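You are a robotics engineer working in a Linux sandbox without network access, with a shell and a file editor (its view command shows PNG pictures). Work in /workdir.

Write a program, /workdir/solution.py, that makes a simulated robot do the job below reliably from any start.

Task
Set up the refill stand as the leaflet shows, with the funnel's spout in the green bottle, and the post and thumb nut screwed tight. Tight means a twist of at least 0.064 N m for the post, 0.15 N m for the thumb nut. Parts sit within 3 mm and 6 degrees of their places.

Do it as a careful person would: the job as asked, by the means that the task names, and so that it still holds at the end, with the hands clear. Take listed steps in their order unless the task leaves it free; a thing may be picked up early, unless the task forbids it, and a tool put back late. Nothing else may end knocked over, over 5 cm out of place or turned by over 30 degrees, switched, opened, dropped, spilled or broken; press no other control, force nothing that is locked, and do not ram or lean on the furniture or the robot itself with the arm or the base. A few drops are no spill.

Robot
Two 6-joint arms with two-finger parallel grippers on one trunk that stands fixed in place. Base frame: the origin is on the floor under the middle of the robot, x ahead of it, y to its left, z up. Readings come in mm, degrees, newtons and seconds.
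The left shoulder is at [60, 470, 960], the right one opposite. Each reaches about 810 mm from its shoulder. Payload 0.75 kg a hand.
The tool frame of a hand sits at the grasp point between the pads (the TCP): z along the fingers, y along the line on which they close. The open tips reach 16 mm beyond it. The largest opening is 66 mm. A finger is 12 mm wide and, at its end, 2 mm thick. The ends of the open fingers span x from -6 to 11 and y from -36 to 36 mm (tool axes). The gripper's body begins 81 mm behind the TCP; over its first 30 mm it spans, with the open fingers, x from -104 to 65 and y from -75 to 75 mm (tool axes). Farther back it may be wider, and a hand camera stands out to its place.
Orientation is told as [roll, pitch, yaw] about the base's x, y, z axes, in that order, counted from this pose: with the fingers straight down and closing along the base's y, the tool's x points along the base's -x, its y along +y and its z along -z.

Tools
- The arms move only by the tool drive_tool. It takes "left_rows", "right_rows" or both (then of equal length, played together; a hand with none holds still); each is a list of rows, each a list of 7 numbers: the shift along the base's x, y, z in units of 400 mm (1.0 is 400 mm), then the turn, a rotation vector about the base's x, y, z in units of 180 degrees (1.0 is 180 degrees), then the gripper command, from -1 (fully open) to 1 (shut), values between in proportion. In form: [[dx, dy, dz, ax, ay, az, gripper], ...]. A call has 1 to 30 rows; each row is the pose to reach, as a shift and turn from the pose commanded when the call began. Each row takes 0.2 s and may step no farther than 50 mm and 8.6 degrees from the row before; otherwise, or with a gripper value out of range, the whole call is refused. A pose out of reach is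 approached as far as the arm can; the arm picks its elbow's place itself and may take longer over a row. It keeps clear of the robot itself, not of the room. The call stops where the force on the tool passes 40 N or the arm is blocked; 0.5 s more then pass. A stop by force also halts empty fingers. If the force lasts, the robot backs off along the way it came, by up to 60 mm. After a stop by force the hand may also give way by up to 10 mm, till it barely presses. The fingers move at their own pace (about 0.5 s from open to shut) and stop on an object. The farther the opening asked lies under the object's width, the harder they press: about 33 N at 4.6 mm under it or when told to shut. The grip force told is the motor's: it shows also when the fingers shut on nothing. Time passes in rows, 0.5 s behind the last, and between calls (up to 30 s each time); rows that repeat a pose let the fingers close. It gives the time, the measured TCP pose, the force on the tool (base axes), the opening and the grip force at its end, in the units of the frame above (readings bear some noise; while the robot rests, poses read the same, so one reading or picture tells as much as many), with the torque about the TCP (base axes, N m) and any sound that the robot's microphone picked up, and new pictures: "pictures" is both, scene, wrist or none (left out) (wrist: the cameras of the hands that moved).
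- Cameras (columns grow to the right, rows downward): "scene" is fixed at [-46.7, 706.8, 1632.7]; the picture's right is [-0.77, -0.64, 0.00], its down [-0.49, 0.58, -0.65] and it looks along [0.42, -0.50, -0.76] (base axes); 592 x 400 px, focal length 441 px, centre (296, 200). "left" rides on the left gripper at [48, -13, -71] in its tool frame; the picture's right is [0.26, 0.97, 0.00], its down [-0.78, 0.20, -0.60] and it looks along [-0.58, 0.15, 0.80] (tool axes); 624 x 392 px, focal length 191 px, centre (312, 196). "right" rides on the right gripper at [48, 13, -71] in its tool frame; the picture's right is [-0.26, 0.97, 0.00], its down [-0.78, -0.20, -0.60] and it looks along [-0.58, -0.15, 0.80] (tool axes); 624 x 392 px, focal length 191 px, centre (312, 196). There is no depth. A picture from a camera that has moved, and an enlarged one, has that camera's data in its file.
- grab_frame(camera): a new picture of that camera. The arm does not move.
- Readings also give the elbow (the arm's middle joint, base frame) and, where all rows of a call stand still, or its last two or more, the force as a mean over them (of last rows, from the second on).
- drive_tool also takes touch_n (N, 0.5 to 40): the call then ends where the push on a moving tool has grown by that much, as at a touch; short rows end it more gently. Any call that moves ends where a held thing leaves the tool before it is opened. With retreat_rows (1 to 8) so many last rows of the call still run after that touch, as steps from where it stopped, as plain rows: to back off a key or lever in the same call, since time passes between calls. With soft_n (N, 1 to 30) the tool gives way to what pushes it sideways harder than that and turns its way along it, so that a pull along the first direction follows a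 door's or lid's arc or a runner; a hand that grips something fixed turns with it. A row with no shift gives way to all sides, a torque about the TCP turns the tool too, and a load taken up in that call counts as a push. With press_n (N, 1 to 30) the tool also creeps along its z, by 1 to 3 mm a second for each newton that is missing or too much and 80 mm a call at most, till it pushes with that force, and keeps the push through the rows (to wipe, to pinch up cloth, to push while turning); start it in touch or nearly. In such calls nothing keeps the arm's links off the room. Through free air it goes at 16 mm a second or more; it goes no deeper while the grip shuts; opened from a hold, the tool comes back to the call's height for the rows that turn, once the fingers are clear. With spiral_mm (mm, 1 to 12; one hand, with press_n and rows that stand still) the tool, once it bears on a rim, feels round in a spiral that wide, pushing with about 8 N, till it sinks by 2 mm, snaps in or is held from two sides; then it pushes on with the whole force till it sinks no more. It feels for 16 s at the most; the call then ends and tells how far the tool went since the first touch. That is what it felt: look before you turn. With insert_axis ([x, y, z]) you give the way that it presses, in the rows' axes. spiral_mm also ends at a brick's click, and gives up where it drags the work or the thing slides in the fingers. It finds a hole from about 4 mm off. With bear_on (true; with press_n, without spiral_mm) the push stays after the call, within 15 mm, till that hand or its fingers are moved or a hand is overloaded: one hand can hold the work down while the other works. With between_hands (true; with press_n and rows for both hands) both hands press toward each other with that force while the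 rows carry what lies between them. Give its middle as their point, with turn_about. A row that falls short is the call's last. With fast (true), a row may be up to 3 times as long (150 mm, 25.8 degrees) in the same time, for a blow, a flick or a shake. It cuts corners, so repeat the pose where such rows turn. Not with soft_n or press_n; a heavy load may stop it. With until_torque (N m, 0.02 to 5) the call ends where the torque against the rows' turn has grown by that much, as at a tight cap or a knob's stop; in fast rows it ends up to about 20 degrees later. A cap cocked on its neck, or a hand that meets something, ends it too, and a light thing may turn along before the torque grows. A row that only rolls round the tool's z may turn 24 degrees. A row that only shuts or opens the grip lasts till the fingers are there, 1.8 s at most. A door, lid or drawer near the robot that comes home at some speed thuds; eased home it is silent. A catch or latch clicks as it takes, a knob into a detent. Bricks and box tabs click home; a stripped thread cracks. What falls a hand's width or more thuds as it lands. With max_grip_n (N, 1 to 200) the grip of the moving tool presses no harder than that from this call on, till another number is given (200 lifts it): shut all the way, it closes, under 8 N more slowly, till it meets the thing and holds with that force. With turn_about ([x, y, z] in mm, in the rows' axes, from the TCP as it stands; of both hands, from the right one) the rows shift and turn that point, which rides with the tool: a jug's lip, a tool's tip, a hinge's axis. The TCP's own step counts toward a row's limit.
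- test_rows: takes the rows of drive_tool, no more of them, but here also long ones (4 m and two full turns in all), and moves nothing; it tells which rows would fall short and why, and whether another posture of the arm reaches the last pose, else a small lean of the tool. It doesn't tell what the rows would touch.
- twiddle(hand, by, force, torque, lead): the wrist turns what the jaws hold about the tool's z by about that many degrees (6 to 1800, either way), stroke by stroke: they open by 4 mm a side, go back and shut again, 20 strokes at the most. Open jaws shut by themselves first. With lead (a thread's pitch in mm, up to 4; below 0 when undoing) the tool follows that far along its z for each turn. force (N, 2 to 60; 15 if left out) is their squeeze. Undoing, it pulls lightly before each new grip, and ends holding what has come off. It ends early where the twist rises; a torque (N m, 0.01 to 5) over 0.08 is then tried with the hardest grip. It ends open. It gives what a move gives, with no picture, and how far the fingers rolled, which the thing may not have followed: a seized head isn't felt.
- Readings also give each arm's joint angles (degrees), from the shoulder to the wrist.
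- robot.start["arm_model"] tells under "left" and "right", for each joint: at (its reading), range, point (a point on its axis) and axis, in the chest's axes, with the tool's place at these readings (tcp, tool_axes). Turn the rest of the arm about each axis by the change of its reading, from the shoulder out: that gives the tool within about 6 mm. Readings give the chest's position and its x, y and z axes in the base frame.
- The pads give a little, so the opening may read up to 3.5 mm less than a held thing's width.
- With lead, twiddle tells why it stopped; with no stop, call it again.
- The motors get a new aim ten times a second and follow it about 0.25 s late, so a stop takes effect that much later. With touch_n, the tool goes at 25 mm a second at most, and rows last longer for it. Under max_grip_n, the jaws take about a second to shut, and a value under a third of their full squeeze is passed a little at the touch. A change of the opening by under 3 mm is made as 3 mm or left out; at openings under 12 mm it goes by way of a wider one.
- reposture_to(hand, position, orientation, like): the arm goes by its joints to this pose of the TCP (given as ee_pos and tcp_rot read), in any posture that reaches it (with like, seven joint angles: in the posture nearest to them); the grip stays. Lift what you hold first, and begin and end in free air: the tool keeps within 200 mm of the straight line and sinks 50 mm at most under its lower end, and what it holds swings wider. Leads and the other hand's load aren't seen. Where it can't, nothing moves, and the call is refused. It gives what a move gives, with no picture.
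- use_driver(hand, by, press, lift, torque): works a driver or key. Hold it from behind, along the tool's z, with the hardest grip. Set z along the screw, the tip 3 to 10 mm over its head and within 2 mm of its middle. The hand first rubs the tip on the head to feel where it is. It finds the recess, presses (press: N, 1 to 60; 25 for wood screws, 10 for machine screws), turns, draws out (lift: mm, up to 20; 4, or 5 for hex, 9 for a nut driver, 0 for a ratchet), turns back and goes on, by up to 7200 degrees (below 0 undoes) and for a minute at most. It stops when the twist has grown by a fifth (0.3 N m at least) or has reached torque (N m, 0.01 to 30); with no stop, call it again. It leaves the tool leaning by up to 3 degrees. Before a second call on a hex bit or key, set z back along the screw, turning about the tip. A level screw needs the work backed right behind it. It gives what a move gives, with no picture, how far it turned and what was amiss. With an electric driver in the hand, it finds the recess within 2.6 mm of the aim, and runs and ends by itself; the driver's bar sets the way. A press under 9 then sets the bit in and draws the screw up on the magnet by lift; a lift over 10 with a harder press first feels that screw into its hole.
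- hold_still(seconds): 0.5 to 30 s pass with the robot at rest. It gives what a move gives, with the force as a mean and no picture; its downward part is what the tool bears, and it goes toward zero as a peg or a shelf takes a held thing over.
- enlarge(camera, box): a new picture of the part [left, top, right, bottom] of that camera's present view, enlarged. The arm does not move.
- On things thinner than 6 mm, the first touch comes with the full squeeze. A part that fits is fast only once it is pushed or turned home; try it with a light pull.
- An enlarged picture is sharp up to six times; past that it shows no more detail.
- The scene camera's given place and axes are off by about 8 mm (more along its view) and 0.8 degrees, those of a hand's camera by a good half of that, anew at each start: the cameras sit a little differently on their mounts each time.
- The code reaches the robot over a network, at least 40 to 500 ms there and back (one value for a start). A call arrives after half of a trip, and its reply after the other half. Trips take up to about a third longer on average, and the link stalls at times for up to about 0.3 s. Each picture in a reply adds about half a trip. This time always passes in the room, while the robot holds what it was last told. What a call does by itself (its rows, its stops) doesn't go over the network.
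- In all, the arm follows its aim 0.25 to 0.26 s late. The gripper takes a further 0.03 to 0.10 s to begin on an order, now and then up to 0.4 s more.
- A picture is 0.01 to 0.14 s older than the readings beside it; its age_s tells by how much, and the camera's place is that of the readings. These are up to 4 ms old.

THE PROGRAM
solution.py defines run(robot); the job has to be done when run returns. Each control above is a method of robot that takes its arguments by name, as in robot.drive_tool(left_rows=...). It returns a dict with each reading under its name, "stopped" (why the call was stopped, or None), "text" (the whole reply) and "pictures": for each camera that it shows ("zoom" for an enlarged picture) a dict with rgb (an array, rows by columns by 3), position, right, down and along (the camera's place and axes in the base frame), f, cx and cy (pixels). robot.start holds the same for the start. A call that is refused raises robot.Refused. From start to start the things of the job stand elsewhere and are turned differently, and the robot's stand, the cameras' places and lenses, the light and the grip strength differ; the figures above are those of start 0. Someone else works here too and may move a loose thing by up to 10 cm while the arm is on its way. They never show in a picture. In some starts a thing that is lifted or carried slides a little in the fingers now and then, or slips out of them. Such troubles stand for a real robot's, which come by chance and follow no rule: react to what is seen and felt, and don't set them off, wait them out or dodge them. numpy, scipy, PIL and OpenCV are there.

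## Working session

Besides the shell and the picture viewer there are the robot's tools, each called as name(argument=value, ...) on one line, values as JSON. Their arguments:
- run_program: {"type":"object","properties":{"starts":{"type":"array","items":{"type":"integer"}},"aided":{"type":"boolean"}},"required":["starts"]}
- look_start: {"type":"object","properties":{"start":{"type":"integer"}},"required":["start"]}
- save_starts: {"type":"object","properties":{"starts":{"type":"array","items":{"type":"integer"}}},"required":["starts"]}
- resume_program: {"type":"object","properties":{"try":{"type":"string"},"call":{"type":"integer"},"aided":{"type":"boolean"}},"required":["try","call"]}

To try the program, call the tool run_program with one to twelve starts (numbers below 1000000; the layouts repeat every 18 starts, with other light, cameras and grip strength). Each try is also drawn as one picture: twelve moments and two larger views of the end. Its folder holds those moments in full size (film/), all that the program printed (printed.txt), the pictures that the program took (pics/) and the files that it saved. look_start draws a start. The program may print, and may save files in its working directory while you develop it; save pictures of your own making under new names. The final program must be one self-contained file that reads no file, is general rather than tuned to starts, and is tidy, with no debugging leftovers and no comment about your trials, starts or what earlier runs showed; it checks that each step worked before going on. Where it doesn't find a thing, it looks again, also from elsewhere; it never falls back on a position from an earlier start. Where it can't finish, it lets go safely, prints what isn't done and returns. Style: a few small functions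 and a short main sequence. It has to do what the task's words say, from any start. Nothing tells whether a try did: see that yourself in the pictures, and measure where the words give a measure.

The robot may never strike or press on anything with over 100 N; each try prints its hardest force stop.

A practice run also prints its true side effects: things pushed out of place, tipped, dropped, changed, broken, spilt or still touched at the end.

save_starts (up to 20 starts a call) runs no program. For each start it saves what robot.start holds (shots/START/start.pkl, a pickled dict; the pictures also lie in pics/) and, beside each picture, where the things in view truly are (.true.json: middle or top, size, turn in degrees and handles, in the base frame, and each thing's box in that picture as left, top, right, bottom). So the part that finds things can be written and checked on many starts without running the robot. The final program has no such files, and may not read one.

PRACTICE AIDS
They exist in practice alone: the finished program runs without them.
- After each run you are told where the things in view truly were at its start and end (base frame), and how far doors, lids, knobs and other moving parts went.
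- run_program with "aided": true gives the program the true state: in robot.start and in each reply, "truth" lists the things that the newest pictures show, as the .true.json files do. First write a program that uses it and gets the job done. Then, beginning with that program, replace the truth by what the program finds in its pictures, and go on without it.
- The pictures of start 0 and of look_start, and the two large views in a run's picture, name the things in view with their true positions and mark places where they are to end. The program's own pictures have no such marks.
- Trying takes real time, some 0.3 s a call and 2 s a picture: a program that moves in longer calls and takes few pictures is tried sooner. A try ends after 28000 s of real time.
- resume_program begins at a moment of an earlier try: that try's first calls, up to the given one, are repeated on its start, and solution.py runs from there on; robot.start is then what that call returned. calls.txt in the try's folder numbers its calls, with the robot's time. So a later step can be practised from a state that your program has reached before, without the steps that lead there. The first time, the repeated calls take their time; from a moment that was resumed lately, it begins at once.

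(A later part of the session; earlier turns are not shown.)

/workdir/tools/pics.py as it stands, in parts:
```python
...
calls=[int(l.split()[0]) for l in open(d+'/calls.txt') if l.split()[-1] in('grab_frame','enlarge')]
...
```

run_program(starts=[190,191,192,193,194,195,196,197,198,199,200,201])

```text
start 190: the program ran to its end; ended at 1340 s after 940 calls; force stops 0; side effects: none; picture: runs/063_start190/film.png
truly, at the start (base frame, mm): stand foot middle [343.0, -21.0, 765.0], turned 15.0 degrees; spacer sleeve middle [421.0, -332.0, 815.0], turned -87.0 degrees; ring arm middle [345.0, -280.0, 771.0], turned -87.0 degrees; bottle cup middle [249.0, 330.0, 768.0], turned -94.0 degrees; refill bottle middle [352.0, 340.0, 802.0], turned -177.0 degrees; funnel middle [415.0, 158.0, 792.0], turned -30.0 degrees; strainer middle [294.0, 184.0, 766.0], turned -35.0 degrees; funnel lid middle [309.0, 268.0, 770.0], turned -94.0 degrees; post middle [416.0, -232.0, 839.0], turned -87.0 degrees; thumb nut middle [275.0, -214.0, 763.0], turned -10.0 degrees; post board middle [353.0, -280.0, 775.0], turned -87.0 degrees; crumpled wet wipe middle [594.0, -176.0, 762.0], its own corners [[528.0, -137.0, 778.0], [560.0, -213.0, 753.0], [630.0, -230.0, 770.0], [619.0, -133.0, 753.0]], 54% lying open; fresh wet wipe middle [639.0, -291.0, 760.0], its own corners [[564.0, -273.0, 760.0], [564.0, -310.0, 760.0], [714.0, -310.0, 760.0], [714.0, -272.0, 760.0]], 65% lying open; pack of wet wipes middle [640.0, -292.0, 759.0]; plastic basket middle [673.0, -244.0, 788.0], turned -90.0 degrees; funnel board middle [313.0, 267.0, 781.0], turned -94.0 degrees
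truly, at the end (base frame, mm): stand foot middle [335.0, -26.0, 765.0], turned 44.0 degrees; spacer sleeve middle [300.0, -61.0, 825.0], turned 75.0 degrees; ring arm middle [330.0, -30.0, 899.0], turned 44.0 degrees; bottle cup middle [355.0, -7.0, 772.0], turned 167.0 degrees; refill bottle middle [355.0, -7.0, 810.0], turned -13.0 degrees; funnel middle [356.0, -7.0, 886.0], turned -159.0 degrees; strainer middle [356.0, -7.0, 928.0], turned 22.0 degrees; funnel lid middle [356.0, -6.0, 946.0], turned 164.0 degrees; post middle [299.0, -61.0, 849.0], turned -128.0 degrees; thumb nut middle [299.0, -61.0, 921.0], turned -105.0 degrees; post board middle [353.0, -280.0, 775.0], turned -88.0 degrees; funnel board middle [312.0, 267.0, 781.0], turned -94.0 degrees
Trying again: the ring arm is not where it was.
Trying again: the right arm stopped in row 9 (right hand): the held thing left the tool.
The stand is set up.

start 191: the program ran to its end; ended at 1157 s after 828 calls; force stops 0; side effects: none; picture: runs/063_start191/film.png
truly, at the start (base frame, mm): stand foot middle [392.0, -102.0, 765.0], turned 153.0 degrees; spacer sleeve middle [409.0, -439.0, 815.0], turned -89.0 degrees; ring arm middle [287.0, -303.0, 771.0], turned -150.0 degrees; bottle cup middle [286.0, 213.0, 768.0], turned -117.0 degrees; refill bottle middle [412.0, 193.0, 802.0], turned 23.0 degrees; funnel middle [465.0, 121.0, 772.0], turned -82.0 degrees; strainer middle [246.0, 56.0, 766.0], turned -73.0 degrees; funnel lid middle [343.0, 100.0, 770.0], turned 10.0 degrees; post middle [408.0, -339.0, 839.0], turned -89.0 degrees; thumb nut middle [456.0, -386.0, 761.0], turned -113.0 degrees; funnel board middle [320.0, 126.0, 781.0], turned -85.0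 degrees; refill stand leaflet middle [610.0, 52.0, 883.0], turned -89.0 degrees; post board middle [343.0, -385.0, 775.0], turned -89.0 degrees; crumpled wet wipe middle [594.0, -276.0, 762.0], its own corners [[528.0, -237.0, 778.0], [560.0, -313.0, 753.0], [630.0, -330.0, 770.0], [619.0, -233.0, 753.0]], 54% lying open; fresh wet wipe middle [639.0, -391.0, 760.0], its own corners [[564.0, -373.0, 760.0], [564.0, -410.0, 760.0], [714.0, -410.0, 760.0], [714.0, -372.0, 760.0]], 65% lying open; pack of wet wipes middle [640.0, -392.0, 759.0]
truly, at the end (base frame, mm): stand foot middle [392.0, -110.0, 765.0], turned 148.0 degrees; spacer sleeve middle [435.0, -136.0, 825.0], turned 0.0 degrees; ring arm middle [398.0, -113.0, 899.0], turned 148.0 degrees; bottle cup middle [369.0, -96.0, 772.0], turned -65.0 degrees; refill bottle middle [369.0, -96.0, 810.0], turned 84.0 degrees; funnel middle [369.0, -95.0, 886.0], turned -174.0 degrees; strainer middle [369.0, -95.0, 928.0], turned 171.0 degrees; funnel lid middle [370.0, -96.0, 946.0], turned -83.0 degrees; post middle [435.0, -137.0, 849.0], turned 18.0 degrees; thumb nut middle [435.0, -137.0, 921.0], turned 104.0 degrees; post board middle [344.0, -385.0, 775.0], turned -89.0 degrees
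truly, parts that move: elbow rub flip lid turns from 0 (shut) to 150 (open) degrees: -0 at the start, -0 to -0 on the way, -0 at the end; night lotion flip lid turns from 0 (shut) to 150 (open) degrees: -0 at the start, -0 to -0 on the way, -0 at the end
The stand is set up.

start 192: the program ran to its end; ended at 1432 s after 903 calls; force stops 0; side effects: none; picture: runs/063_start192/film.png
truly, at the start (base frame, mm): stand foot middle [434.0, -105.0, 765.0], turned -158.0 degrees; spacer sleeve middle [478.0, -406.0, 815.0], turned -102.0 degrees; ring arm middle [418.0, -336.0, 771.0], turned -102.0 degrees; bottle cup middle [351.0, 227.0, 768.0], turned -85.0 degrees; refill bottle middle [465.0, 273.0, 802.0], turned 30.0 degrees; funnel middle [510.0, 165.0, 798.0], turned -63.0 degrees; strainer middle [408.0, 71.0, 766.0], turned 128.0 degrees; funnel lid middle [421.0, 175.0, 770.0], turned -85.0 degrees; post middle [499.0, -308.0, 839.0], turned -102.0 degrees; thumb nut middle [338.0, -347.0, 763.0], turned -129.0 degrees; funnel board middle [425.0, 175.0, 781.0], turned -85.0 degrees; post board middle [426.0, -338.0, 775.0], turned -102.0 degrees; refill stand leaflet middle [733.0, 112.0, 883.0], turned -87.0 degrees
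truly, at the end (base frame, mm): stand foot middle [404.0, -131.0, 765.0], turned 167.0 degrees; spacer sleeve middle [453.0, -142.0, 825.0], turned 35.0 degrees; ring arm middle [411.0, -132.0, 899.0], turned 167.0 degrees; bottle cup middle [377.0, -125.0, 772.0], turned 141.0 degrees; refill bottle middle [378.0, -126.0, 810.0], turned -102.0 degrees; funnel middle [378.0, -125.0, 886.0], turned -27.0 degrees; strainer middle [378.0, -124.0, 928.0], turned 109.0 degrees; funnel lid middle [378.0, -124.0, 946.0], turned -11.0 degrees; post middle [453.0, -142.0, 849.0], turned 111.0 degrees; thumb nut middle [453.0, -142.0, 921.0], turned -15.0 degrees; post board middle [426.0, -338.0, 775.0], turned -102.0 degrees
The stand is set up.

start 193: the program ran to its end; ended at 1603 s after 1264 calls; force stops 0; side effects: none; picture: runs/063_start193/film.png
truly, at the start (base frame, mm): stand foot middle [477.0, -136.0, 765.0], turned -70.0 degrees; spacer sleeve middle [511.0, -402.0, 815.0], turned -85.0 degrees; ring arm middle [444.0, -447.0, 771.0], turned 101.0 degrees; bottle cup middle [383.0, 210.0, 768.0], turned 119.0 degrees; refill bottle middle [604.0, 197.0, 769.0], turned 103.0 degrees; funnel middle [547.0, 23.0, 798.0], turned 141.0 degrees; strainer middle [456.0, 12.0, 766.0], turned -26.0 degrees; funnel lid middle [476.0, 111.0, 770.0], turned 84.0 degrees; post middle [501.0, -303.0, 839.0], turned -85.0 degrees; thumb nut middle [377.0, -461.0, 761.0], turned -39.0 degrees; funnel board middle [452.0, 121.0, 781.0], turned -89.0 degrees; post board middle [441.0, -354.0, 775.0], turned -85.0 degrees; crumpled wet wipe middle [694.0, -276.0, 762.0], its own corners [[628.0, -237.0, 778.0], [660.0, -313.0, 753.0],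 [730.0, -330.0, 770.0], [719.0, -233.0, 753.0]], 54% lying open; fresh wet wipe middle [740.0, -391.0, 760.0], its own corners [[664.0, -372.0, 760.0], [665.0, -410.0, 760.0], [815.0, -410.0, 760.0], [814.0, -372.0, 760.0]], 65% lying open; pack of wet wipes middle [740.0, -392.0, 759.0]; refill stand leaflet middle [737.0, 96.0, 883.0], turned -97.0 degrees
truly, at the end (base frame, mm): stand foot middle [402.0, -106.0, 765.0], turned 56.0 degrees; spacer sleeve middle [375.0, -148.0, 825.0], turned 69.0 degrees; ring arm middle [399.0, -112.0, 899.0], turned 56.0 degrees; bottle cup middle [419.0, -83.0, 772.0], turned 125.0 degrees; refill bottle middle [419.0, -82.0, 810.0], turned 79.0 degrees; funnel middle [418.0, -83.0, 886.0], turned 152.0 degrees; strainer middle [418.0, -83.0, 928.0], turned -41.0 degrees; funnel lid middle [419.0, -82.0, 946.0], turned -9.0 degrees; post middle [374.0, -148.0, 849.0], turned 164.0 degrees; thumb nut middle [374.0, -148.0, 921.0], turned -124.0 degrees; post board middle [441.0, -354.0, 775.0], turned -85.0 degrees
truly, parts that move: hand lotion flip lid turns from 0 (shut) to 150 (open) degrees: -0 at the start, -0 to -0 on the way, -0 at the end; foot talc flip lid turns from 0 (shut) to 150 (open) degrees: -0 at the start, -0 to -0 on the way, -0 at the end
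Trying again: the left arm stopped in row 9 (left hand): the held thing left the tool.
Trying again: the cup is not where it was.
Trying again: the ring is not over the bottle.
The stand is set up.

start 194: the program ran to its end; ended at 1292 s after 1040 calls; force stops 0; side effects: none; picture: runs/063_start194/film.png
truly, at the start (base frame, mm): stand foot middle [426.0, -72.0, 765.0], turned -89.0 degrees; spacer sleeve middle [398.0, -397.0, 815.0], turned -94.0 degrees; ring arm middle [327.0, -257.0, 771.0], turned 22.0 degrees; bottle cup middle [266.0, 199.0, 768.0], turned -74.0 degrees; refill bottle middle [412.0, 262.0, 802.0], turned -107.0 degrees; funnel middle [464.0, 108.0, 798.0], turned -170.0 degrees; strainer middle [372.0, 82.0, 766.0], turned 66.0 degrees; funnel lid middle [344.0, 161.0, 770.0], turned -74.0 degrees; post middle [405.0, -298.0, 839.0], turned -94.0 degrees; thumb nut middle [448.0, -320.0, 762.0], turned 169.0 degrees; funnel board middle [347.0, 162.0, 781.0], turned -74.0 degrees; refill stand leaflet middle [626.0, 133.0, 883.0], turned -87.0 degrees; post board middle [337.0, -338.0, 775.0], turned -94.0 degrees; crumpled wet wipe middle [594.0, -226.0, 762.0], its own corners [[528.0, -187.0, 778.0], [560.0, -263.0, 753.0], [630.0, -280.0, 770.0], [619.0, -183.0, 753.0]], 54% lying open
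truly, at the end (base frame, mm): stand foot middle [368.0, -104.0, 765.0], turned 172.0 degrees; spacer sleeve middle [418.0, -112.0, 825.0], turned 22.0 degrees; ring arm middle [375.0, -105.0, 899.0], turned 171.0 degrees; bottle cup middle [341.0, -101.0, 772.0], turned 33.0 degrees; refill bottle middle [341.0, -102.0, 810.0], turned -82.0 degrees; funnel middle [341.0, -100.0, 886.0], turned 132.0 degrees; strainer middle [341.0, -100.0, 928.0], turned 0.0 degrees; funnel lid middle [341.0, -100.0, 946.0], turned -139.0 degrees; post middle [417.0, -112.0, 849.0], turned 97.0 degrees; thumb nut middle [417.0, -112.0, 921.0], turned 142.0 degrees; post board middle [336.0, -338.0, 775.0], turned -94.0 degrees; funnel board middle [347.0, 162.0, 781.0], turned -74.0 degrees
truly, parts that move: hand lotion flip lid turns from 0 (shut) to 150 (open) degrees: -0 at the start, -0 to -0 on the way, -0 at the end
The stand is set up.

start 195: the program ran to its end; ended at 1399 s after 934 calls; force stops 0; side effects: none; picture: runs/063_start195/film.png
truly, at the start (base frame, mm): stand foot middle [389.0, 40.0, 765.0], turned 19.0 degrees; spacer sleeve middle [420.0, -274.0, 815.0], turned -82.0 degrees; ring arm middle [359.0, -191.0, 771.0], turned -82.0 degrees; bottle cup middle [300.0, 332.0, 768.0], turned -98.0 degrees; refill bottle middle [424.0, 348.0, 802.0], turned 23.0 degrees; funnel middle [469.0, 206.0, 771.0], turned 119.0 degrees; strainer middle [282.0, 165.0, 766.0], turned -76.0 degrees; funnel lid middle [380.0, 267.0, 770.0], turned -102.0 degrees; post middle [406.0, -175.0, 839.0], turned -82.0 degrees; thumb nut middle [359.0, -294.0, 763.0], turned -44.0 degrees; funnel board middle [359.0, 264.0, 781.0], turned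 -98.0 degrees; post board middle [348.0, -228.0, 775.0], turned -82.0 degrees; refill stand leaflet middle [645.0, 198.0, 883.0], turned -93.0 degrees; crumpled wet wipe middle [594.0, -126.0, 762.0], its own corners [[528.0, -87.0, 778.0], [560.0, -163.0, 753.0], [630.0, -180.0, 770.0], [619.0, -83.0, 753.0]], 54% lying open; fresh wet wipe middle [639.0, -241.0, 760.0], its own corners [[564.0, -223.0, 760.0], [564.0, -260.0, 760.0], [714.0, -260.0, 760.0], [714.0, -222.0, 760.0]], 65% lying open; pack of wet wipes middle [640.0, -242.0, 759.0]
truly, at the end (base frame, mm): stand foot middle [353.0, -14.0, 765.0], turned 42.0 degrees; spacer sleeve middle [317.0, -48.0, 825.0], turned -15.0 degrees; ring arm middle [348.0, -18.0, 899.0], turned 43.0 degrees; bottle cup middle [374.0, 4.0, 772.0], turned 31.0 degrees; refill bottle middle [374.0, 4.0, 810.0], turned -176.0 degrees; funnel middle [374.0, 5.0, 886.0], turned 2.0 degrees; strainer middle [374.0, 5.0, 928.0], turned -172.0 degrees; funnel lid middle [374.0, 5.0, 946.0], turned -5.0 degrees; post middle [317.0, -48.0, 849.0], turned 37.0 degrees; thumb nut middle [316.0, -48.0, 921.0], turned -91.0 degrees; funnel board middle [357.0, 265.0, 781.0], turned -99.0 degrees; post board middle [348.0, -229.0, 775.0], turned -82.0 degrees
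truly, parts that move: hand lotion flip lid turns from 0 (shut) to 150 (open) degrees: -0 at the start, -0 to -0 on the way, -0 at the end; foot talc flip lid turns from 0 (shut) to 150 (open) degrees: -0 at the start, -0 to -0 on the way, -0 at the end; spray bottle trigger turns from 0 (shut) to 20 (open) degrees: -0 at the start, -0 to -0 on the way, -0 at the end
Trying again: the right arm stopped in row 9 (right hand): the held thing left the tool.
Trying again: the right arm stopped in row 5 (right hand): the held thing left the tool.
The stand is set up.

start 196: the program ran to its end; ended at 1301 s after 1056 calls; force stops 0; side effects: none; picture: runs/063_start196/film.png
truly, at the start (base frame, mm): stand foot middle [378.0, -69.0, 765.0], turned 17.0 degrees; spacer sleeve middle [417.0, -333.0, 815.0], turned -90.0 degrees; ring arm middle [352.0, -247.0, 771.0], turned -91.0 degrees; bottle cup middle [331.0, 291.0, 766.0], turned 8.0 degrees; refill bottle middle [421.0, 15.0, 780.0], turned -165.0 degrees; funnel middle [271.0, 170.0, 798.0], turned -2.0 degrees; strainer middle [295.0, 59.0, 765.0], turned -109.0 degrees; funnel lid middle [423.0, 258.0, 770.0], turned 71.0 degrees; post middle [416.0, -233.0, 839.0], turned -90.0 degrees; thumb nut middle [341.0, -342.0, 763.0], turned -27.0 degrees; funnel board middle [350.0, 175.0, 781.0], turned -90.0 degrees; post board middle [352.0, -279.0, 775.0], turned -90.0 degrees; refill stand leaflet middle [663.0, 68.0, 883.0], turned -90.0 degrees; crumpled wet wipe middle [594.0, -226.0, 762.0], its own corners [[528.0, -187.0, 778.0], [560.0, -263.0, 753.0], [630.0, -280.0, 770.0], [619.0, -183.0, 753.0]], 54% lying open; fresh wet wipe middle [639.0, -341.0, 760.0], its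 own corners [[564.0, -323.0, 760.0], [564.0, -360.0, 760.0], [714.0, -360.0, 760.0], [714.0, -322.0, 760.0]], 65% lying open; pack of wet wipes middle [640.0, -342.0, 759.0]
truly, at the end (base frame, mm): stand foot middle [362.0, -64.0, 765.0], turned 47.0 degrees; spacer sleeve middle [328.0, -101.0, 825.0], turned 51.0 degrees; ring arm middle [357.0, -69.0, 899.0], turned 46.0 degrees; bottle cup middle [381.0, -44.0, 772.0], turned 55.0 degrees; refill bottle middle [381.0, -44.0, 810.0], turned -7.0 degrees; funnel middle [382.0, -45.0, 886.0], turned -127.0 degrees; strainer middle [382.0, -44.0, 928.0], turned -17.0 degrees; funnel lid middle [383.0, -44.0, 946.0], turned 76.0 degrees; post middle [328.0, -101.0, 849.0], turned 67.0 degrees; thumb nut middle [328.0, -101.0, 921.0], turned -47.0 degrees; post board middle [351.0, -279.0, 775.0], turned -90.0 degrees; funnel board middle [350.0, 175.0, 781.0], turned -90.0 degrees
The stand is set up.

start 197: the program ran to its end; ended at 1371 s after 1025 calls; force stops 0; side effects: none; picture: runs/063_start197/film.png
truly, at the start (base frame, mm): stand foot middle [436.0, -14.0, 765.0], turned -23.0 degrees; spacer sleeve middle [448.0, -311.0, 815.0], turned -99.0 degrees; ring arm middle [315.0, -341.0, 770.0], turned -29.0 degrees; bottle cup middle [323.0, 316.0, 768.0], turned 81.0 degrees; refill bottle middle [460.0, 305.0, 802.0], turned -105.0 degrees; funnel middle [507.0, 165.0, 770.0], turned -106.0 degrees; strainer middle [352.0, 115.0, 766.0], turned 110.0 degrees; funnel lid middle [378.0, 225.0, 770.0], turned -88.0 degrees; post middle [464.0, -213.0, 839.0], turned -99.0 degrees; thumb nut middle [512.0, -189.0, 762.0], turned -86.0 degrees; funnel board middle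 [382.0, 225.0, 781.0], turned -88.0 degrees; post board middle [392.0, -247.0, 775.0], turned -99.0 degrees; crumpled wet wipe middle [644.0, -176.0, 762.0], its own corners [[578.0, -137.0, 778.0], [610.0, -213.0, 753.0], [680.0, -230.0, 770.0], [669.0, -133.0, 753.0]], 54% lying open; refill stand leaflet middle [692.0, 123.0, 883.0], turned -91.0 degrees; fresh wet wipe middle [689.0, -291.0, 760.0], its own corners [[614.0, -273.0, 760.0], [614.0, -310.0, 760.0], [764.0, -310.0, 760.0], [764.0, -272.0, 760.0]], 65% lying open; pack of wet wipes middle [690.0, -292.0, 759.0]
truly, at the end (base frame, mm): stand foot middle [361.0, -15.0, 765.0], turned 46.0 degrees; spacer sleeve middle [326.0, -51.0, 825.0], turned 99.0 degrees; ring arm middle [356.0, -20.0, 899.0], turned 46.0 degrees; bottle cup middle [380.0, 5.0, 772.0], turned -141.0 degrees; refill bottle middle [380.0, 5.0, 810.0], turned 66.0 degrees; funnel middle [381.0, 4.0, 886.0], turned 162.0 degrees; strainer middle [381.0, 4.0, 928.0], turned 67.0 degrees; funnel lid middle [381.0, 4.0, 946.0], turned -170.0 degrees; post middle [326.0, -51.0, 849.0], turned 146.0 degrees; thumb nut middle [326.0, -51.0, 921.0], turned 84.0 degrees; post board middle [391.0, -247.0, 775.0], turned -99.0 degrees; funnel board middle [381.0, 225.0, 781.0], turned -88.0 degrees
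truly, parts that move: night lotion flip lid turns from 0 (shut) to 150 (open) degrees: -0 at the start, -0 to -0 on the way, -0 at the end; elbow rub flip lid turns from 0 (shut) to 150 (open) degrees: -0 at the start, -0 to -0 on the way, -0 at the end
Trying again: no hand can bring the thumb nut to its place.
Trying again: the thumb nut is not where it was.
The stand is set up.

start 198: the program ran to its end; ended at 1454 s after 983 calls; force stops 0; side effects: none; picture: runs/063_start198/film.png
truly, at the start (base frame, mm): stand foot middle [476.0, -78.0, 765.0], turned -34.0 degrees; spacer sleeve middle [511.0, -396.0, 815.0], turned -101.0 degrees; ring arm middle [440.0, -267.0, 771.0], turned -13.0 degrees; bottle cup middle [358.0, 284.0, 767.0], turned 124.0 degrees; refill bottle middle [444.0, 252.0, 802.0], turned 10.0 degrees; funnel middle [495.0, 86.0, 798.0], turned 38.0 degrees; strainer middle [523.0, 261.0, 766.0], turned 59.0 degrees; funnel lid middle [364.0, 82.0, 770.0], turned -75.0 degrees; post middle [530.0, -298.0, 839.0], turned -101.0 degrees; thumb nut middle [350.0, -367.0, 763.0], turned 123.0 degrees; funnel board middle [446.0, 177.0, 781.0], turned -85.0 degrees; post board middle [458.0, -330.0, 775.0], turned -101.0 degrees; refill stand leaflet middle [731.0, 194.0, 883.0], turned -80.0 degrees; crumpled wet wipe middle [694.0, -226.0, 762.0], its own corners [[628.0, -187.0, 778.0], [660.0, -263.0, 753.0], [730.0, -280.0, 770.0], [719.0, -183.0, 753.0]], 54% lying open
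truly, at the end (base frame, mm): stand foot middle [428.0, -77.0, 765.0], turned 48.0 degrees; spacer sleeve middle [394.0, -114.0, 825.0], turned -103.0 degrees; ring arm middle [424.0, -81.0, 899.0], turned 47.0 degrees; bottle cup middle [447.0, -56.0, 772.0], turned 149.0 degrees; refill bottle middle [447.0, -57.0, 810.0], turned 9.0 degrees; funnel middle [448.0, -56.0, 886.0], turned -16.0 degrees; strainer middle [448.0, -56.0, 928.0], turned 126.0 degrees; funnel lid middle [448.0, -55.0, 946.0], turned -1.0 degrees; post middle [395.0, -114.0, 849.0], turned 175.0 degrees; thumb nut middle [395.0, -114.0, 921.0], turned 24.0 degrees; post board middle [457.0, -330.0, 775.0], turned -101.0 degrees
truly, parts that move: elbow rub flip lid turns from 0 (shut) to 150 (open) degrees: -0 at the start, -0 to -0 on the way, -0 at the end
Trying again: the foot is not where it was.
The stand is set up.

start 199: the program ran to its end; ended at 1149 s after 916 calls; force stops 0; side effects: none; picture: runs/063_start199/film.png
truly, at the start (base frame, mm): stand foot middle [484.0, -81.0, 765.0], turned 158.0 degrees; spacer sleeve middle [516.0, -389.0, 815.0], turned -99.0 degrees; ring arm middle [444.0, -339.0, 771.0], turned -93.0 degrees; bottle cup middle [371.0, 215.0, 768.0], turned -91.0 degrees; refill bottle middle [480.0, 250.0, 802.0], turned 12.0 degrees; funnel middle [546.0, 91.0, 792.0], turned 68.0 degrees; strainer middle [540.0, 174.0, 766.0], turned 171.0 degrees; funnel lid middle [433.0, 155.0, 770.0], turned -91.0 degrees; post middle [532.0, -290.0, 839.0], turned -99.0 degrees; thumb nut middle [378.0, -223.0, 763.0], turned -72.0 degrees; funnel board middle [437.0, 155.0, 781.0], turned -91.0 degrees; post board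 middle [461.0, -324.0, 775.0], turned -99.0 degrees; refill stand leaflet middle [729.0, 151.0, 883.0], turned -96.0 degrees; crumpled wet wipe middle [694.0, -226.0, 762.0], its own corners [[628.0, -187.0, 778.0], [660.0, -263.0, 753.0], [730.0, -280.0, 770.0], [719.0, -183.0, 753.0]], 54% lying open
truly, at the end (base frame, mm): stand foot middle [410.0, -105.0, 765.0], turned 136.0 degrees; spacer sleeve middle [447.0, -140.0, 825.0], turned 162.0 degrees; ring arm middle [415.0, -110.0, 899.0], turned 136.0 degrees; bottle cup middle [390.0, -86.0, 772.0], turned 162.0 degrees; refill bottle middle [390.0, -87.0, 810.0], turned 15.0 degrees; funnel middle [390.0, -87.0, 886.0], turned 18.0 degrees; strainer middle [391.0, -87.0, 928.0], turned -179.0 degrees; funnel lid middle [391.0, -88.0, 946.0], turned -172.0 degrees; post middle [446.0, -140.0, 849.0], turned -112.0 degrees; thumb nut middle [446.0, -140.0, 921.0], turned 164.0 degrees; post board middle [459.0, -325.0, 775.0], turned -99.0 degrees
The stand is set up.

start 200: the program ran to its end; ended at 1426 s after 963 calls; force stops 0; side effects: none; picture: runs/063_start200/film.png
truly, at the start (base frame, mm): stand foot middle [392.0, -19.0, 765.0], turned -180.0 degrees; spacer sleeve middle [480.0, -275.0, 815.0], turned -87.0 degrees; ring arm middle [342.0, -280.0, 771.0], turned 99.0 degrees; bottle cup middle [326.0, 374.0, 768.0], turned -87.0 degrees; refill bottle middle [400.0, 364.0, 802.0], turned -177.0 degrees; funnel middle [472.0, 256.0, 798.0], turned 82.0 degrees; strainer middle [317.0, 188.0, 766.0], turned -34.0 degrees; funnel lid middle [483.0, 159.0, 769.0], turned -29.0 degrees; post middle [476.0, -175.0, 839.0], turned -87.0 degrees; thumb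 nut middle [316.0, -175.0, 763.0], turned -110.0 degrees; post board middle [413.0, -223.0, 775.0], turned -87.0 degrees; funnel board middle [377.0, 273.0, 781.0], turned -93.0 degrees; crumpled wet wipe middle [644.0, -126.0, 762.0], its own corners [[578.0, -87.0, 778.0], [610.0, -163.0, 753.0], [680.0, -180.0, 770.0], [669.0, -83.0, 753.0]], 54% lying open; fresh wet wipe middle [689.0, -241.0, 760.0], its own corners [[614.0, -223.0, 760.0], [614.0, -260.0, 760.0], [764.0, -260.0, 760.0], [764.0, -222.0, 760.0]], 65% lying open; pack of wet wipes middle [690.0, -242.0, 759.0]; plastic basket middle [723.0, -194.0, 788.0], turned -90.0 degrees
truly, at the end (base frame, mm): stand foot middle [339.0, -60.0, 765.0], turned 171.0 degrees; spacer sleeve middle [388.0, -67.0, 825.0], turned 53.0 degrees; ring arm middle [345.0, -61.0, 899.0], turned 172.0 degrees; bottle cup middle [311.0, -56.0, 772.0], turned 159.0 degrees; refill bottle middle [311.0, -56.0, 810.0], turned 174.0 degrees; funnel middle [312.0, -55.0, 886.0], turned -53.0 degrees; strainer middle [312.0, -55.0, 928.0], turned -144.0 degrees; funnel lid middle [313.0, -55.0, 946.0], turned 16.0 degrees; post middle [388.0, -67.0, 849.0], turned 24.0 degrees; thumb nut middle [388.0, -67.0, 921.0], turned 163.0 degrees; funnel board middle [377.0, 272.0, 781.0], turned -93.0 degrees; post board middle [413.0, -224.0, 775.0], turned -87.0 degrees
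truly, parts that move: elbow rub flip lid turns from 0 (shut) to 150 (open) degrees: -0 at the start, -0 to -0 on the way, -0 at the end; night lotion flip lid turns from 0 (shut) to 150 (open) degrees: -0 at the start, -0 to -0 on the way, -0 at the end; hand lotion flip lid turns from 0 (shut) to 150 (open) degrees: -0 at the start, -0 to -0 on the way, -0 at the end
Trying again: the foot is not where it was.
The stand is set up.

start 201: the program ran to its end; ended at 1175 s after 910 calls; force stops 3, the hardest at 53 N; side effects: none; picture: runs/063_start201/film.png
truly, at the start (base frame, mm): stand foot middle [296.0, -90.0, 765.0], turned 168.0 degrees; spacer sleeve middle [363.0, -364.0, 815.0], turned -84.0 degrees; ring arm middle [285.0, -246.0, 771.0], turned 83.0 degrees; bottle cup middle [247.0, 281.0, 767.0], turned -167.0 degrees; refill bottle middle [326.0, 208.0, 802.0], turned -74.0 degrees; funnel middle [362.0, 78.0, 798.0], turned -116.0 degrees; strainer middle [267.0, 83.0, 766.0], turned 137.0 degrees; funnel lid middle [241.0, 194.0, 770.0], turned 82.0 degrees; post middle [352.0, -265.0, 839.0], turned -84.0 degrees; thumb nut middle [272.0, -406.0, 763.0], turned 124.0 degrees; funnel board middle [280.0, 171.0, 781.0], turned -84.0 degrees; refill stand leaflet middle [583.0, 141.0, 883.0], turned -85.0 degrees; fresh wet wipe middle [590.0, -341.0, 760.0], its own corners [[514.0, -322.0, 760.0], [515.0, -360.0, 760.0], [665.0, -360.0, 760.0], [664.0, -322.0, 760.0]], 65% lying open; pack of wet wipes middle [590.0, -342.0, 759.0]; crumpled wet wipe middle [544.0, -226.0, 762.0], its own corners [[478.0, -187.0, 778.0], [510.0, -263.0, 753.0], [580.0, -280.0, 770.0], [569.0, -183.0, 753.0]], 54% lying open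; plastic basket middle [623.0, -293.0, 788.0], turned -90.0 degrees
truly, at the end (base frame, mm): stand foot middle [301.0, -95.0, 765.0], turned 167.0 degrees; spacer sleeve middle [350.0, -106.0, 825.0], turned 107.0 degrees; ring arm middle [308.0, -94.0, 898.0], turned 163.0 degrees; bottle cup middle [273.0, -89.0, 772.0], turned -74.0 degrees; refill bottle middle [274.0, -88.0, 810.0], turned 161.0 degrees; funnel middle [275.0, -84.0, 883.0], turned -63.0 degrees; strainer middle [274.0, -83.0, 926.0], turned -131.0 degrees; funnel lid middle [273.0, -83.0, 943.0], turned 152.0 degrees; post middle [350.0, -106.0, 849.0], turned 113.0 degrees; thumb nut middle [350.0, -106.0, 927.0], turned -150.0 degrees; post board middle [295.0, -317.0, 775.0], turned -84.0 degrees; funnel board middle [280.0, 171.0, 781.0], turned -84.0 degrees; dish cloth middle [493.0, -642.0, 751.0], its own corners [[398.0, -543.0, 751.0], [393.0, -731.0, 751.0], [581.0, -738.0, 751.0], [587.0, -550.0, 751.0]], 100% lying open
Trying again: the right arm stopped in row 4 (right hand): the force on the tool passed its limit at 42 N (the readings are from after the stop).
Trying again: something is in the way of the right hand.
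Trying again: the thumb nut is not gripped.
Trying again: the strainer does not sit right.
The stand is set up.
```

```bash
cd /workdir; ls runs/063_start201/film; awk '{print $1,$2,$4,$5,$6,$7,$8,$9,$10,$11,$12}' runs/063_start201/calls.txt | grep -v -E "drive_tool *$|reposture_to *$|grab_frame *$|enlarge *$|hold_still *$" | head -30; sed -n 560,575p runs/063_start201/calls.txt
```

```text
00_0s.png
01_38s.png
02_101s.png
03_146s.png
04_204s.png
05_282s.png
06_390s.png
07_544s.png
08_745s.png
09_872s.png
10_1022s.png
11_1175s.png
560 748.3 s drive_tool
561 749.7 s drive_tool
562 750.7 s drive_tool
563 751.7 s drive_tool
564 752.8 s hold_still
565 752.9 s grab_frame
566 753.1 s enlarge
567 755.0 s drive_tool
568 756.0 s drive_tool
569 758.2 s drive_tool
570 759.3 s hold_still
571 760.1 s drive_tool
572 762.1 s drive_tool
573 763.2 s hold_still
574 763.3 s grab_frame
575 763.5 s enlarge
```

View /workdir/runs/063_start201/film.png

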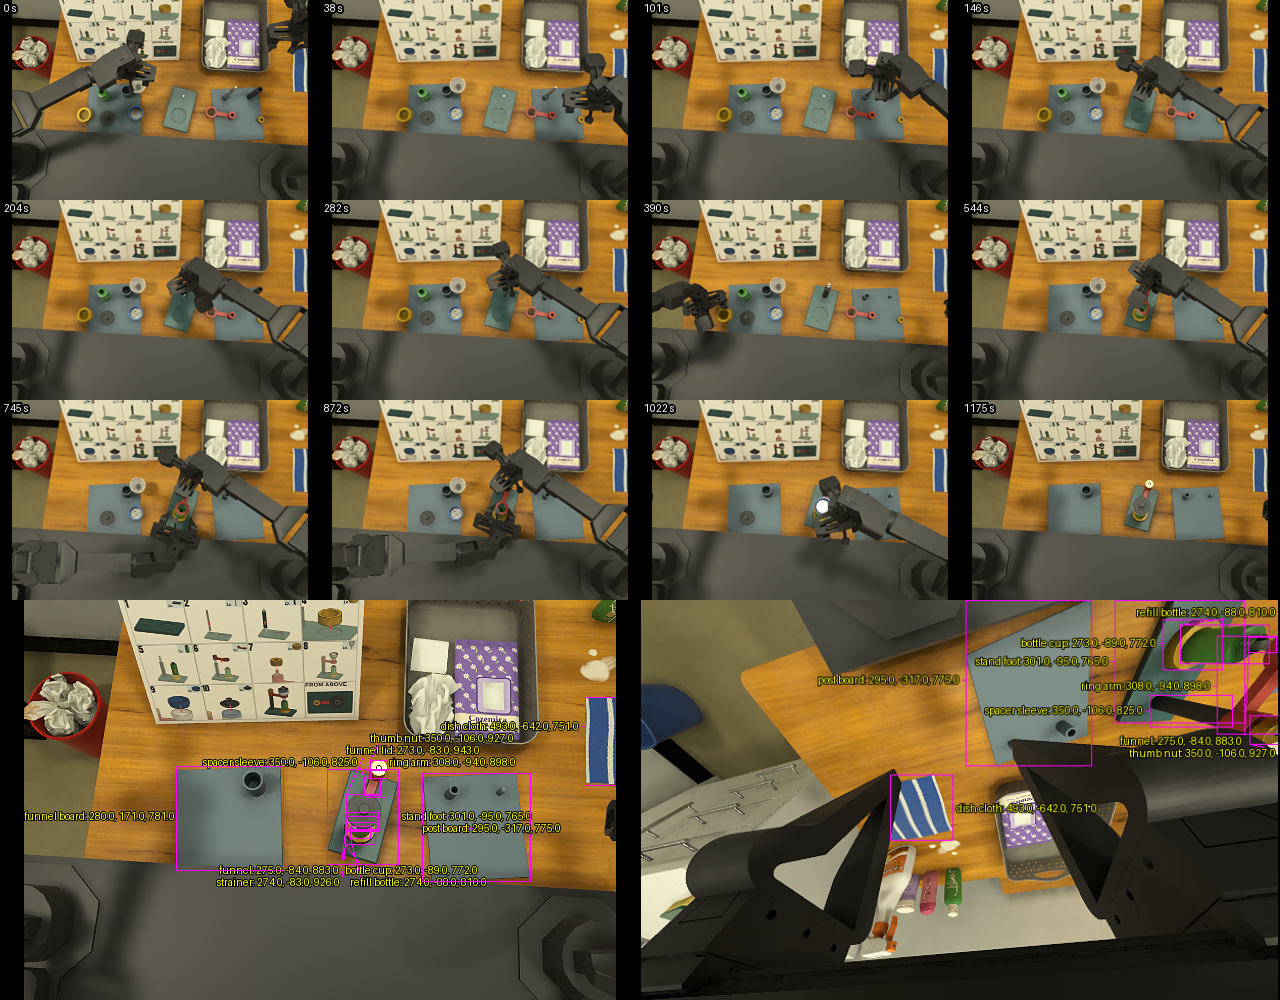

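```bash
cd /workdir; cat tools/pics.py; python3 - <<'E'
L=[l.split() for l in open('/workdir/runs/063_start201/calls.txt')]
s={'drive_tool':'d','hold_still':'h','grab_frame':'G','enlarge':'e','reposture_to':'R'}
for k in range(480,740,20):
    print(k+1,L[k][1],' '.join(s.get(l[3],l[3])+('(%.0f)'%(float(l[1])-float(L[k+i-1][1])) if float(l[1])-float(L[k+i-1][1])>3.5 else '') for i,l in enumerate(L[k:k+20])))
E
ls runs/063_start201/pics/*.png | sed 's/.*\///; s/.png//' | awk -F_ '$1>500 && $1<800' | tr '\n' ' '; cat runs/063_start201/pics/$(ls runs/063_start201/pics | grep right.json | sed -n 100p)
```

```text
"""pics.py RUN:START call call ... -> v/a.png : the program's own pictures at these calls (a-b: all zooms/wides in the range)"""
import sys,glob,os,cv2,numpy as np
d='/workdir/runs/'+sys.argv[1].replace(':','_start')
calls=[int(l.split()[0]) for l in open(d+'/calls.txt') if l.split()[-1] in('grab_frame','enlarge')]
files=sorted((f for f in glob.glob(d+'/pics/*.png') if not os.path.basename(f).startswith('000')),key=lambda f:int(os.path.basename(f).split('_')[0]))
print(len(calls),len(files));m=dict(zip(calls,files));want=[]
for a in sys.argv[2:]:
    if '-' in a:
        lo,hi=a.rstrip('wz').split('-');want+=[c for c in calls if int(lo)<=c<=int(hi) and (a[-1] not in 'wz' or ('zoom' in m[c])==(a[-1]=='z'))]
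    else: want.append(min(calls,key=lambda c:abs(c-int(a))))
n=len(want);cols=2 if n<=4 else 3 if n<=9 else 4;w=1248//cols;h=int(w*392/624);ims=[]
for c in want:
    im=cv2.resize(cv2.imread(m[c]),(w,h),interpolation=cv2.INTER_AREA);cv2.putText(im,'%d %s'%(c,os.path.basename(m[c])[:-4]),(4,16),0,.5,(0,255,255),1);ims.append(im)
ims+=[ims[0]*0]*(-n%cols)
cv2.imwrite('/workdir/v/a.png',np.vstack([np.hstack(ims[i:i+cols]) for i in range(0,len(ims),cols)]))
481 643.0 d h G e d d R h h h d d d d(6) h G d h G d
501 669.8 h G d(7) d(4) h G e d d h G e d d h d h G e d(7)
521 702.0 d h G e d h G e d d d d d d d h G e d d
541 720.8 d h G e d(4) h G e d h G e d d d(7) d(5) h G e d
561 749.7 d d d h G e d d d h d d h G e d d d h G
581 768.3 e d d d d d h d R d d h G e d d h G e d
601 788.1 d d d h d h d h d h d h d h d h d h d h
621 807.3 d h d h d h d d h G e d d d h G e d d d
641 826.3 d d h d(5) d d h G e h G e d d d d h d R d
661 851.7 d h G e h G e d d d h d h d h d h d h d
681 869.6 h d h d d d h G e d(7) d(5) d h G e d(5) d h G e
701 902.0 d d d h G e d d h d h G e d(5) h G e d h G
721 921.9 e d d d d d d d d d d d d d d d d d d h
501_zoom 511_right 514_right 517_right 522_right 523_zoom 528_right 529_zoom 541_right 544_right 548_right 552_right 553_zoom 557_right 558_zoom 564_right 565_zoom 569_right 570_zoom 574_right 575_zoom 584_right 585_zoom 590_right 591_zoom 594_right 595_zoom 598_right 599_zoom 606_left 607_zoom 613_left 614_zoom 622_left 623_zoom 628_right 629_zoom 641_left 642_zoom 647_right 648_zoom 679_left 680_zoom 685_right 686_zoom 698_left 699_zoom 701_right 702_zoom 713_left 714_zoom 716_right 717_zoom 739_left 740_zoom 745_right 746_zoom 750_right 751_zoom 756_right 757_zoom 763_right 764_zoom 768_right 769_zoom 772_right 773_zoom 793_right 794_zoom 799_right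 cat: runs/063_start201/pics/: Is a directory
```

```bash
cd /workdir; export OMP_NUM_THREADS=1; python3 tools/pics.py 063:201 505-700z
```

```text
233 233
```

View /workdir/v/a.png

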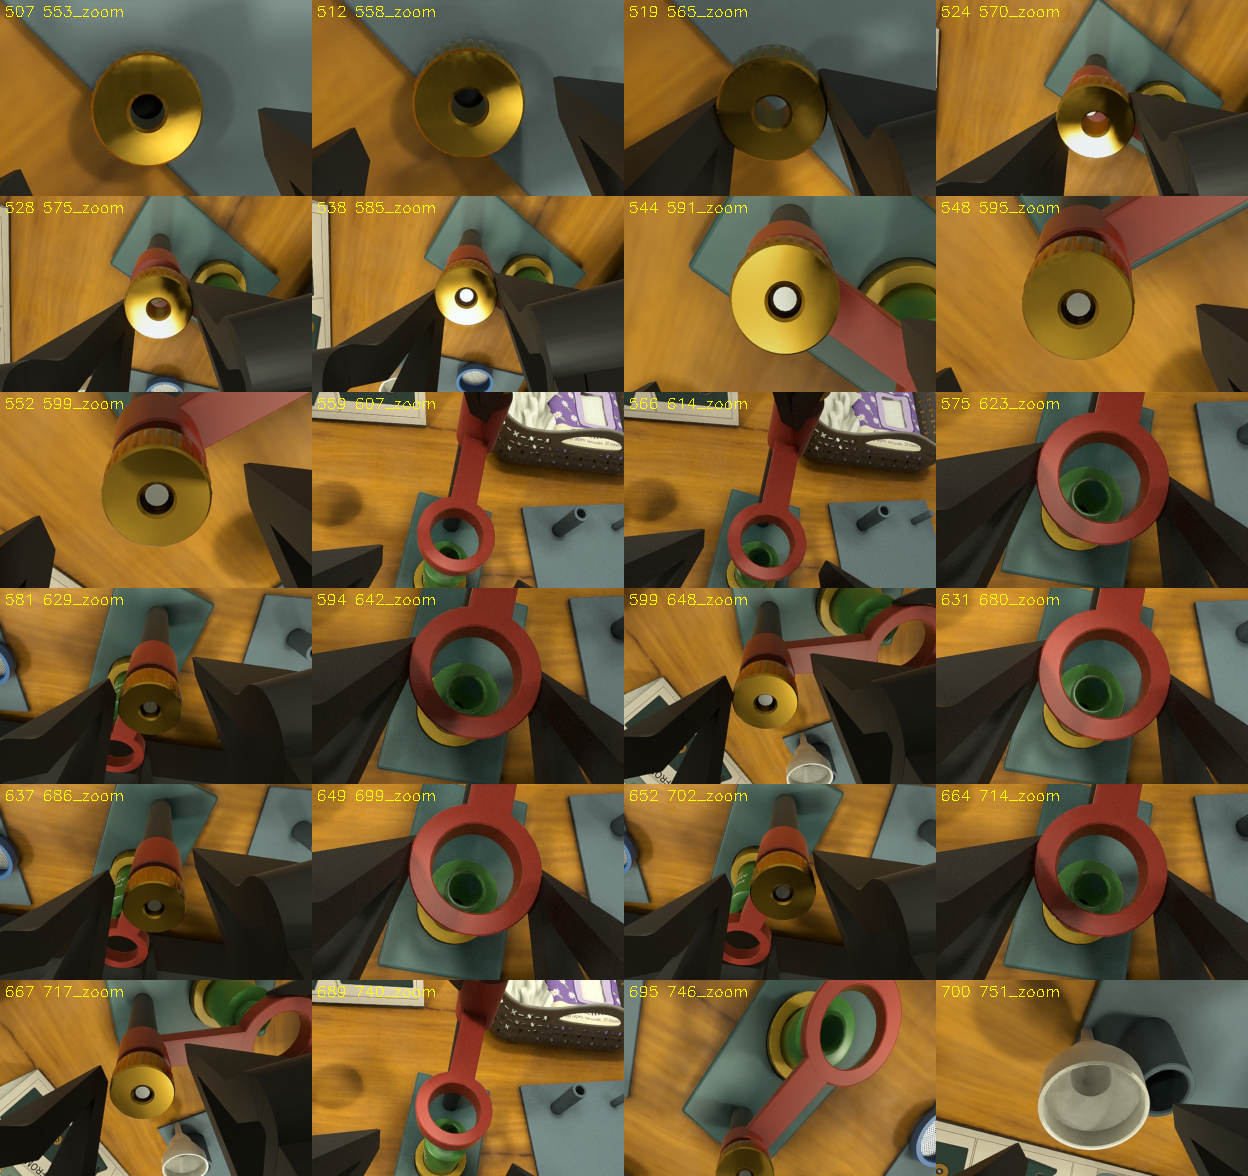

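```bash
cd /workdir; export OMP_NUM_THREADS=1; python3 - <<'E'
L=[l.split() for l in open('/workdir/runs/063_start201/calls.txt')]
s={'drive_tool':'d','hold_still':'h','grab_frame':'G','enlarge':'e','reposture_to':'R'}
for k in range(420,510,15):
    print(k+1,L[k][1],' '.join(s.get(l[3],l[3])+('(%.0f)'%(float(l[1])-float(L[k+i-1][1])) if float(l[1])-float(L[k+i-1][1])>3.5 else '') for i,l in enumerate(L[k:k+15])))
E
python3 tools/pics.py 063:201 440-508; sed -n 1,165p src/e_arm.py
```

```text
421 551.3 d d h G e d(11) h G e d h G e d R
436 574.7 h h d d d(6) h G d h G d h G d(6) d(4)
451 604.1 h G e d h G e d h h d R d d d(6)
466 622.8 h G d h G d h G d(5) d h G e d d
481 643.0 d h G e d d R h h h d d d d(6) h
496 662.4 G d h G d h G d(7) d(4) h G e d d h
233 233
# ---------------------------------------------------------------- moving an arm

FRICTION = np.array([.15, .6, .42, .22, .2, .05])
GENTLE, HARD = 20, 200  # grips in N
AMPLE = 0.25  # a twist in N m


def read_pose(reply, side):
    return pose(reply[side + '_ee_pos'], Rot.from_euler('xyz', reply[side + '_tcp_rot'], degrees=True).as_matrix() @ DOWN)


def steps(A, B, mm, deg):
    """The poses of a straight move from A to B."""
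    d = between(A, B)
    n = int(max(norm(d[:3]) / mm, norm(d[3:]) / deg)) + 1
    return [nudge(A, d * (i + 1) / n) for i in range(n)]


class Arm:
    """An arm that is told true poses. Each joint's aim leads it by its droop and by its friction band."""

    def __init__(self, robot, belief, side):
        self.robot, self.belief, self.side = robot, belief, side
        self.grip, self.held, self.width, self.source, self.calibrated = -1., None, 0, None, False
        self.droop, self.slack, self.stop = np.zeros(6), np.zeros(6), None
        self.resume(robot.start)
        shot = robot.start['pictures'][side]
        U, _, V = np.linalg.svd(np.column_stack([shot['right'], shot['down'], shot['along']]))
        belief.mount[side] = inv(read_pose(robot.start, side)) @ pose(shot['position'], U @ V)

    @property
    def tool(self):
        return self.belief[self.side]

    def take(self, reply):
        self.q = self.belief.motors[self.side] = inverse(self.side, read_pose(reply, self.side))
        self.gap, self.reply = reply[self.side + '_finger_gap'], reply

    def resume(self, reply):
        """Carries on after a call that leaves the commanded pose unknown, by commanding anew where the arm is."""
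        self.take(reply)
        self.sent, self.slack = forward(self.side, self.q + self.droop), np.zeros(6)
        angles = Rot.from_matrix(self.sent[:3, :3] @ DOWN).as_euler('xyz', degrees=True)
        try:
            self.take(self.robot.reposture_to(hand=self.side, position=self.sent[:3, 3].tolist(),
                                              orientation=angles.tolist(), like=reply[self.side + '_joint angles']))
        except self.robot.Refused as refusal:
            note('REFUSED', refusal)
            self.sent, self.droop = forward(self.side, self.q), np.zeros(6)

    def must(self, done):
        if not done:
            raise Trouble('the %s arm %s' % (self.side, (self.stop or 'fell short').split(';')[0]))

    def pause(self):
        self.take(self.robot.hold_still(seconds=0.5))

    def send(self, poses, **options):
        """Commands these poses; false if the arm was stopped on the way."""
        while poses:
            rows = [[*between(self.sent, T) / np.repeat([400, 180], 3), self.grip] for T in poses[:30]]
            try:
                reply = self.robot.drive_tool(**{self.side + '_rows': rows}, **options)
            except self.robot.Refused as refusal:
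                raise Trouble('a move was refused: %s' % refusal)
            self.take(reply)
            self.sent, self.stop, poses = poses[:30][-1], reply['stopped'], poses[30:]
            if self.stop or 'as far as the arm can' in reply['text']:
                self.resume(reply)
                return not (self.stop or poses)
        return True

    def play(self, path, free=True, share=1., give=0):
        """Runs through these motor angles, leading them by what a load makes them give. Free air teaches the droop."""
        start, last, slack, poses = self.q, self.q, self.slack, [self.sent]
        for q in path:
            slack, last = np.clip(slack + (q - last) / 0.05, -1, 1), q
            lead = give + self.droop + FRICTION * (self.slack + share * (slack - self.slack))
            poses += steps(poses[-1], forward(self.side, q + lead), 49, 8.4)
        done = self.send(poses[1:] + poses[-1:])
        if done and free:
            lead = inverse(self.side, self.sent) - self.q
            self.slack = np.where(np.abs(self.q - start) > 0.3, slack, np.clip((lead - self.droop) / FRICTION, -1, 1))
            self.droop = lead - FRICTION * self.slack
        elif done:
            self.slack = slack
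        return done

    def ease(self):
        """Stops pressing."""
        self.play([self.q], free=False)

    def line(self, T, mm=20, **options):
        return self.play([self.belief.motors_for(self.side, P) for P in steps(self.tool, T, mm, 6)], **options)

    def settle(self, point, target, within=0.6, tries=8):
        """Brings a point of the tool's frame onto a target by the three large joints, which move most finely."""
        weight, droop = np.array([1, 1, 0.4]), self.droop
        for _ in range(tries):
            miss = (target - apply(self.tool, point)) * weight
            if norm(miss) < within or norm(self.reply[self.side + '_force']) > 18:
                break
            J = carry(jacobian(self.side, self.q)[0], self.tool[:3, :3] @ point)[:3, :3] * weight[:, None]
            change = 0.8 * np.linalg.solve(J.T @ J + 0.5 * np.eye(3), J.T @ miss)
            self.must(self.play([self.q + np.r_[change, 0, 0, 0]], share=0.6))
            self.droop = np.clip(self.droop, droop - 2 * FRICTION, droop + 2 * FRICTION)
        return norm((target - apply(self.tool, point)) * weight)

    def hover(self, point, target):
        """Settles, and forgets what that has added to the droop: it is friction, and would drag the next move aside."""
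        droop = self.droop
        self.settle(point, target)
        self.slack, self.droop = np.clip(self.slack + (self.droop - droop) / FRICTION, -1, 1), droop

    def reach(self, T, within):
        """Goes straight to T and insists on getting there."""
        droop = self.droop
        self.must(self.line(T, mm=10))
        if norm(T[:3, 3] - self.tool[:3, 3]) > 12 or self.settle(np.zeros(3), T[:3, 3], within, 4) > 3.5:
            self.droop = droop
            note('short by', between(self.tool, T))
            raise Trouble('something is in the way of the %s hand' % self.side)

    def shove(self, start, direction, length):
        """Pushes along a line from the pose start, as hard as it takes to keep going; gives the way that the tool went."""
        gone, force, step = 0, 0, 10
        for _ in range(length // 3 + 8):
            (bend, soft), goal = bending(self.side, self.q, direction), min(gone + step, length + 2)
            moved = self.line(shift(start, goal * direction), mm=5, free=False, give=force * bend)
            way = self.tool[:3, 3] - start[:3, 3]
            gone, step = way @ direction, 10 if way @ direction > gone + 2.5 else 4
            note('shove', gone, force, soft, way - gone * direction, self.reply[self.side + '_force'])
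            if not moved or gone > min(goal + 15, length - 3) or force > 22 or way[2] > 9:
                break
            force += min((goal - gone) / soft, 3) if step == 10 else 2.5
        self.resume(self.reply)
        return way * [1, 1, 0]

    def fingers(self, gap, **options):
        grip, self.grip = self.grip, float(np.clip(1 - gap / 33, -1, 1))
        if grip != self.grip or options:
            self.send([self.sent], **options)

    def squeeze(self, force):
        """Shuts the fingers; gives the width of what they hold."""
        self.fingers(0, max_grip_n=force)
        self.pause()
        return self.gap

    def holds(self):
        return -4.5 < self.gap - self.width < 2.5

    def let_go(self, gap=None):
        """Opens the fingers and draws them back."""
        self.fingers(gap or opening(self.width))
        self.held = None
        self.line(backed(self.tool, 50), mm=12)

    def roll(self, to, move=np.zeros(3), **options):
        """Turns the last joint to this angle, while the tool shifts by move; false if it was stopped."""
        by = to - inverse(self.side, self.sent)[5]
        shares = np.linspace(0, 1, int(abs(by) / 23) + 2)[1:]
        return self.send([shift(self.sent @ pose(R=rz(by * s)), s * move) for s in shares], **options)

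    def tighten(self, enough):
```

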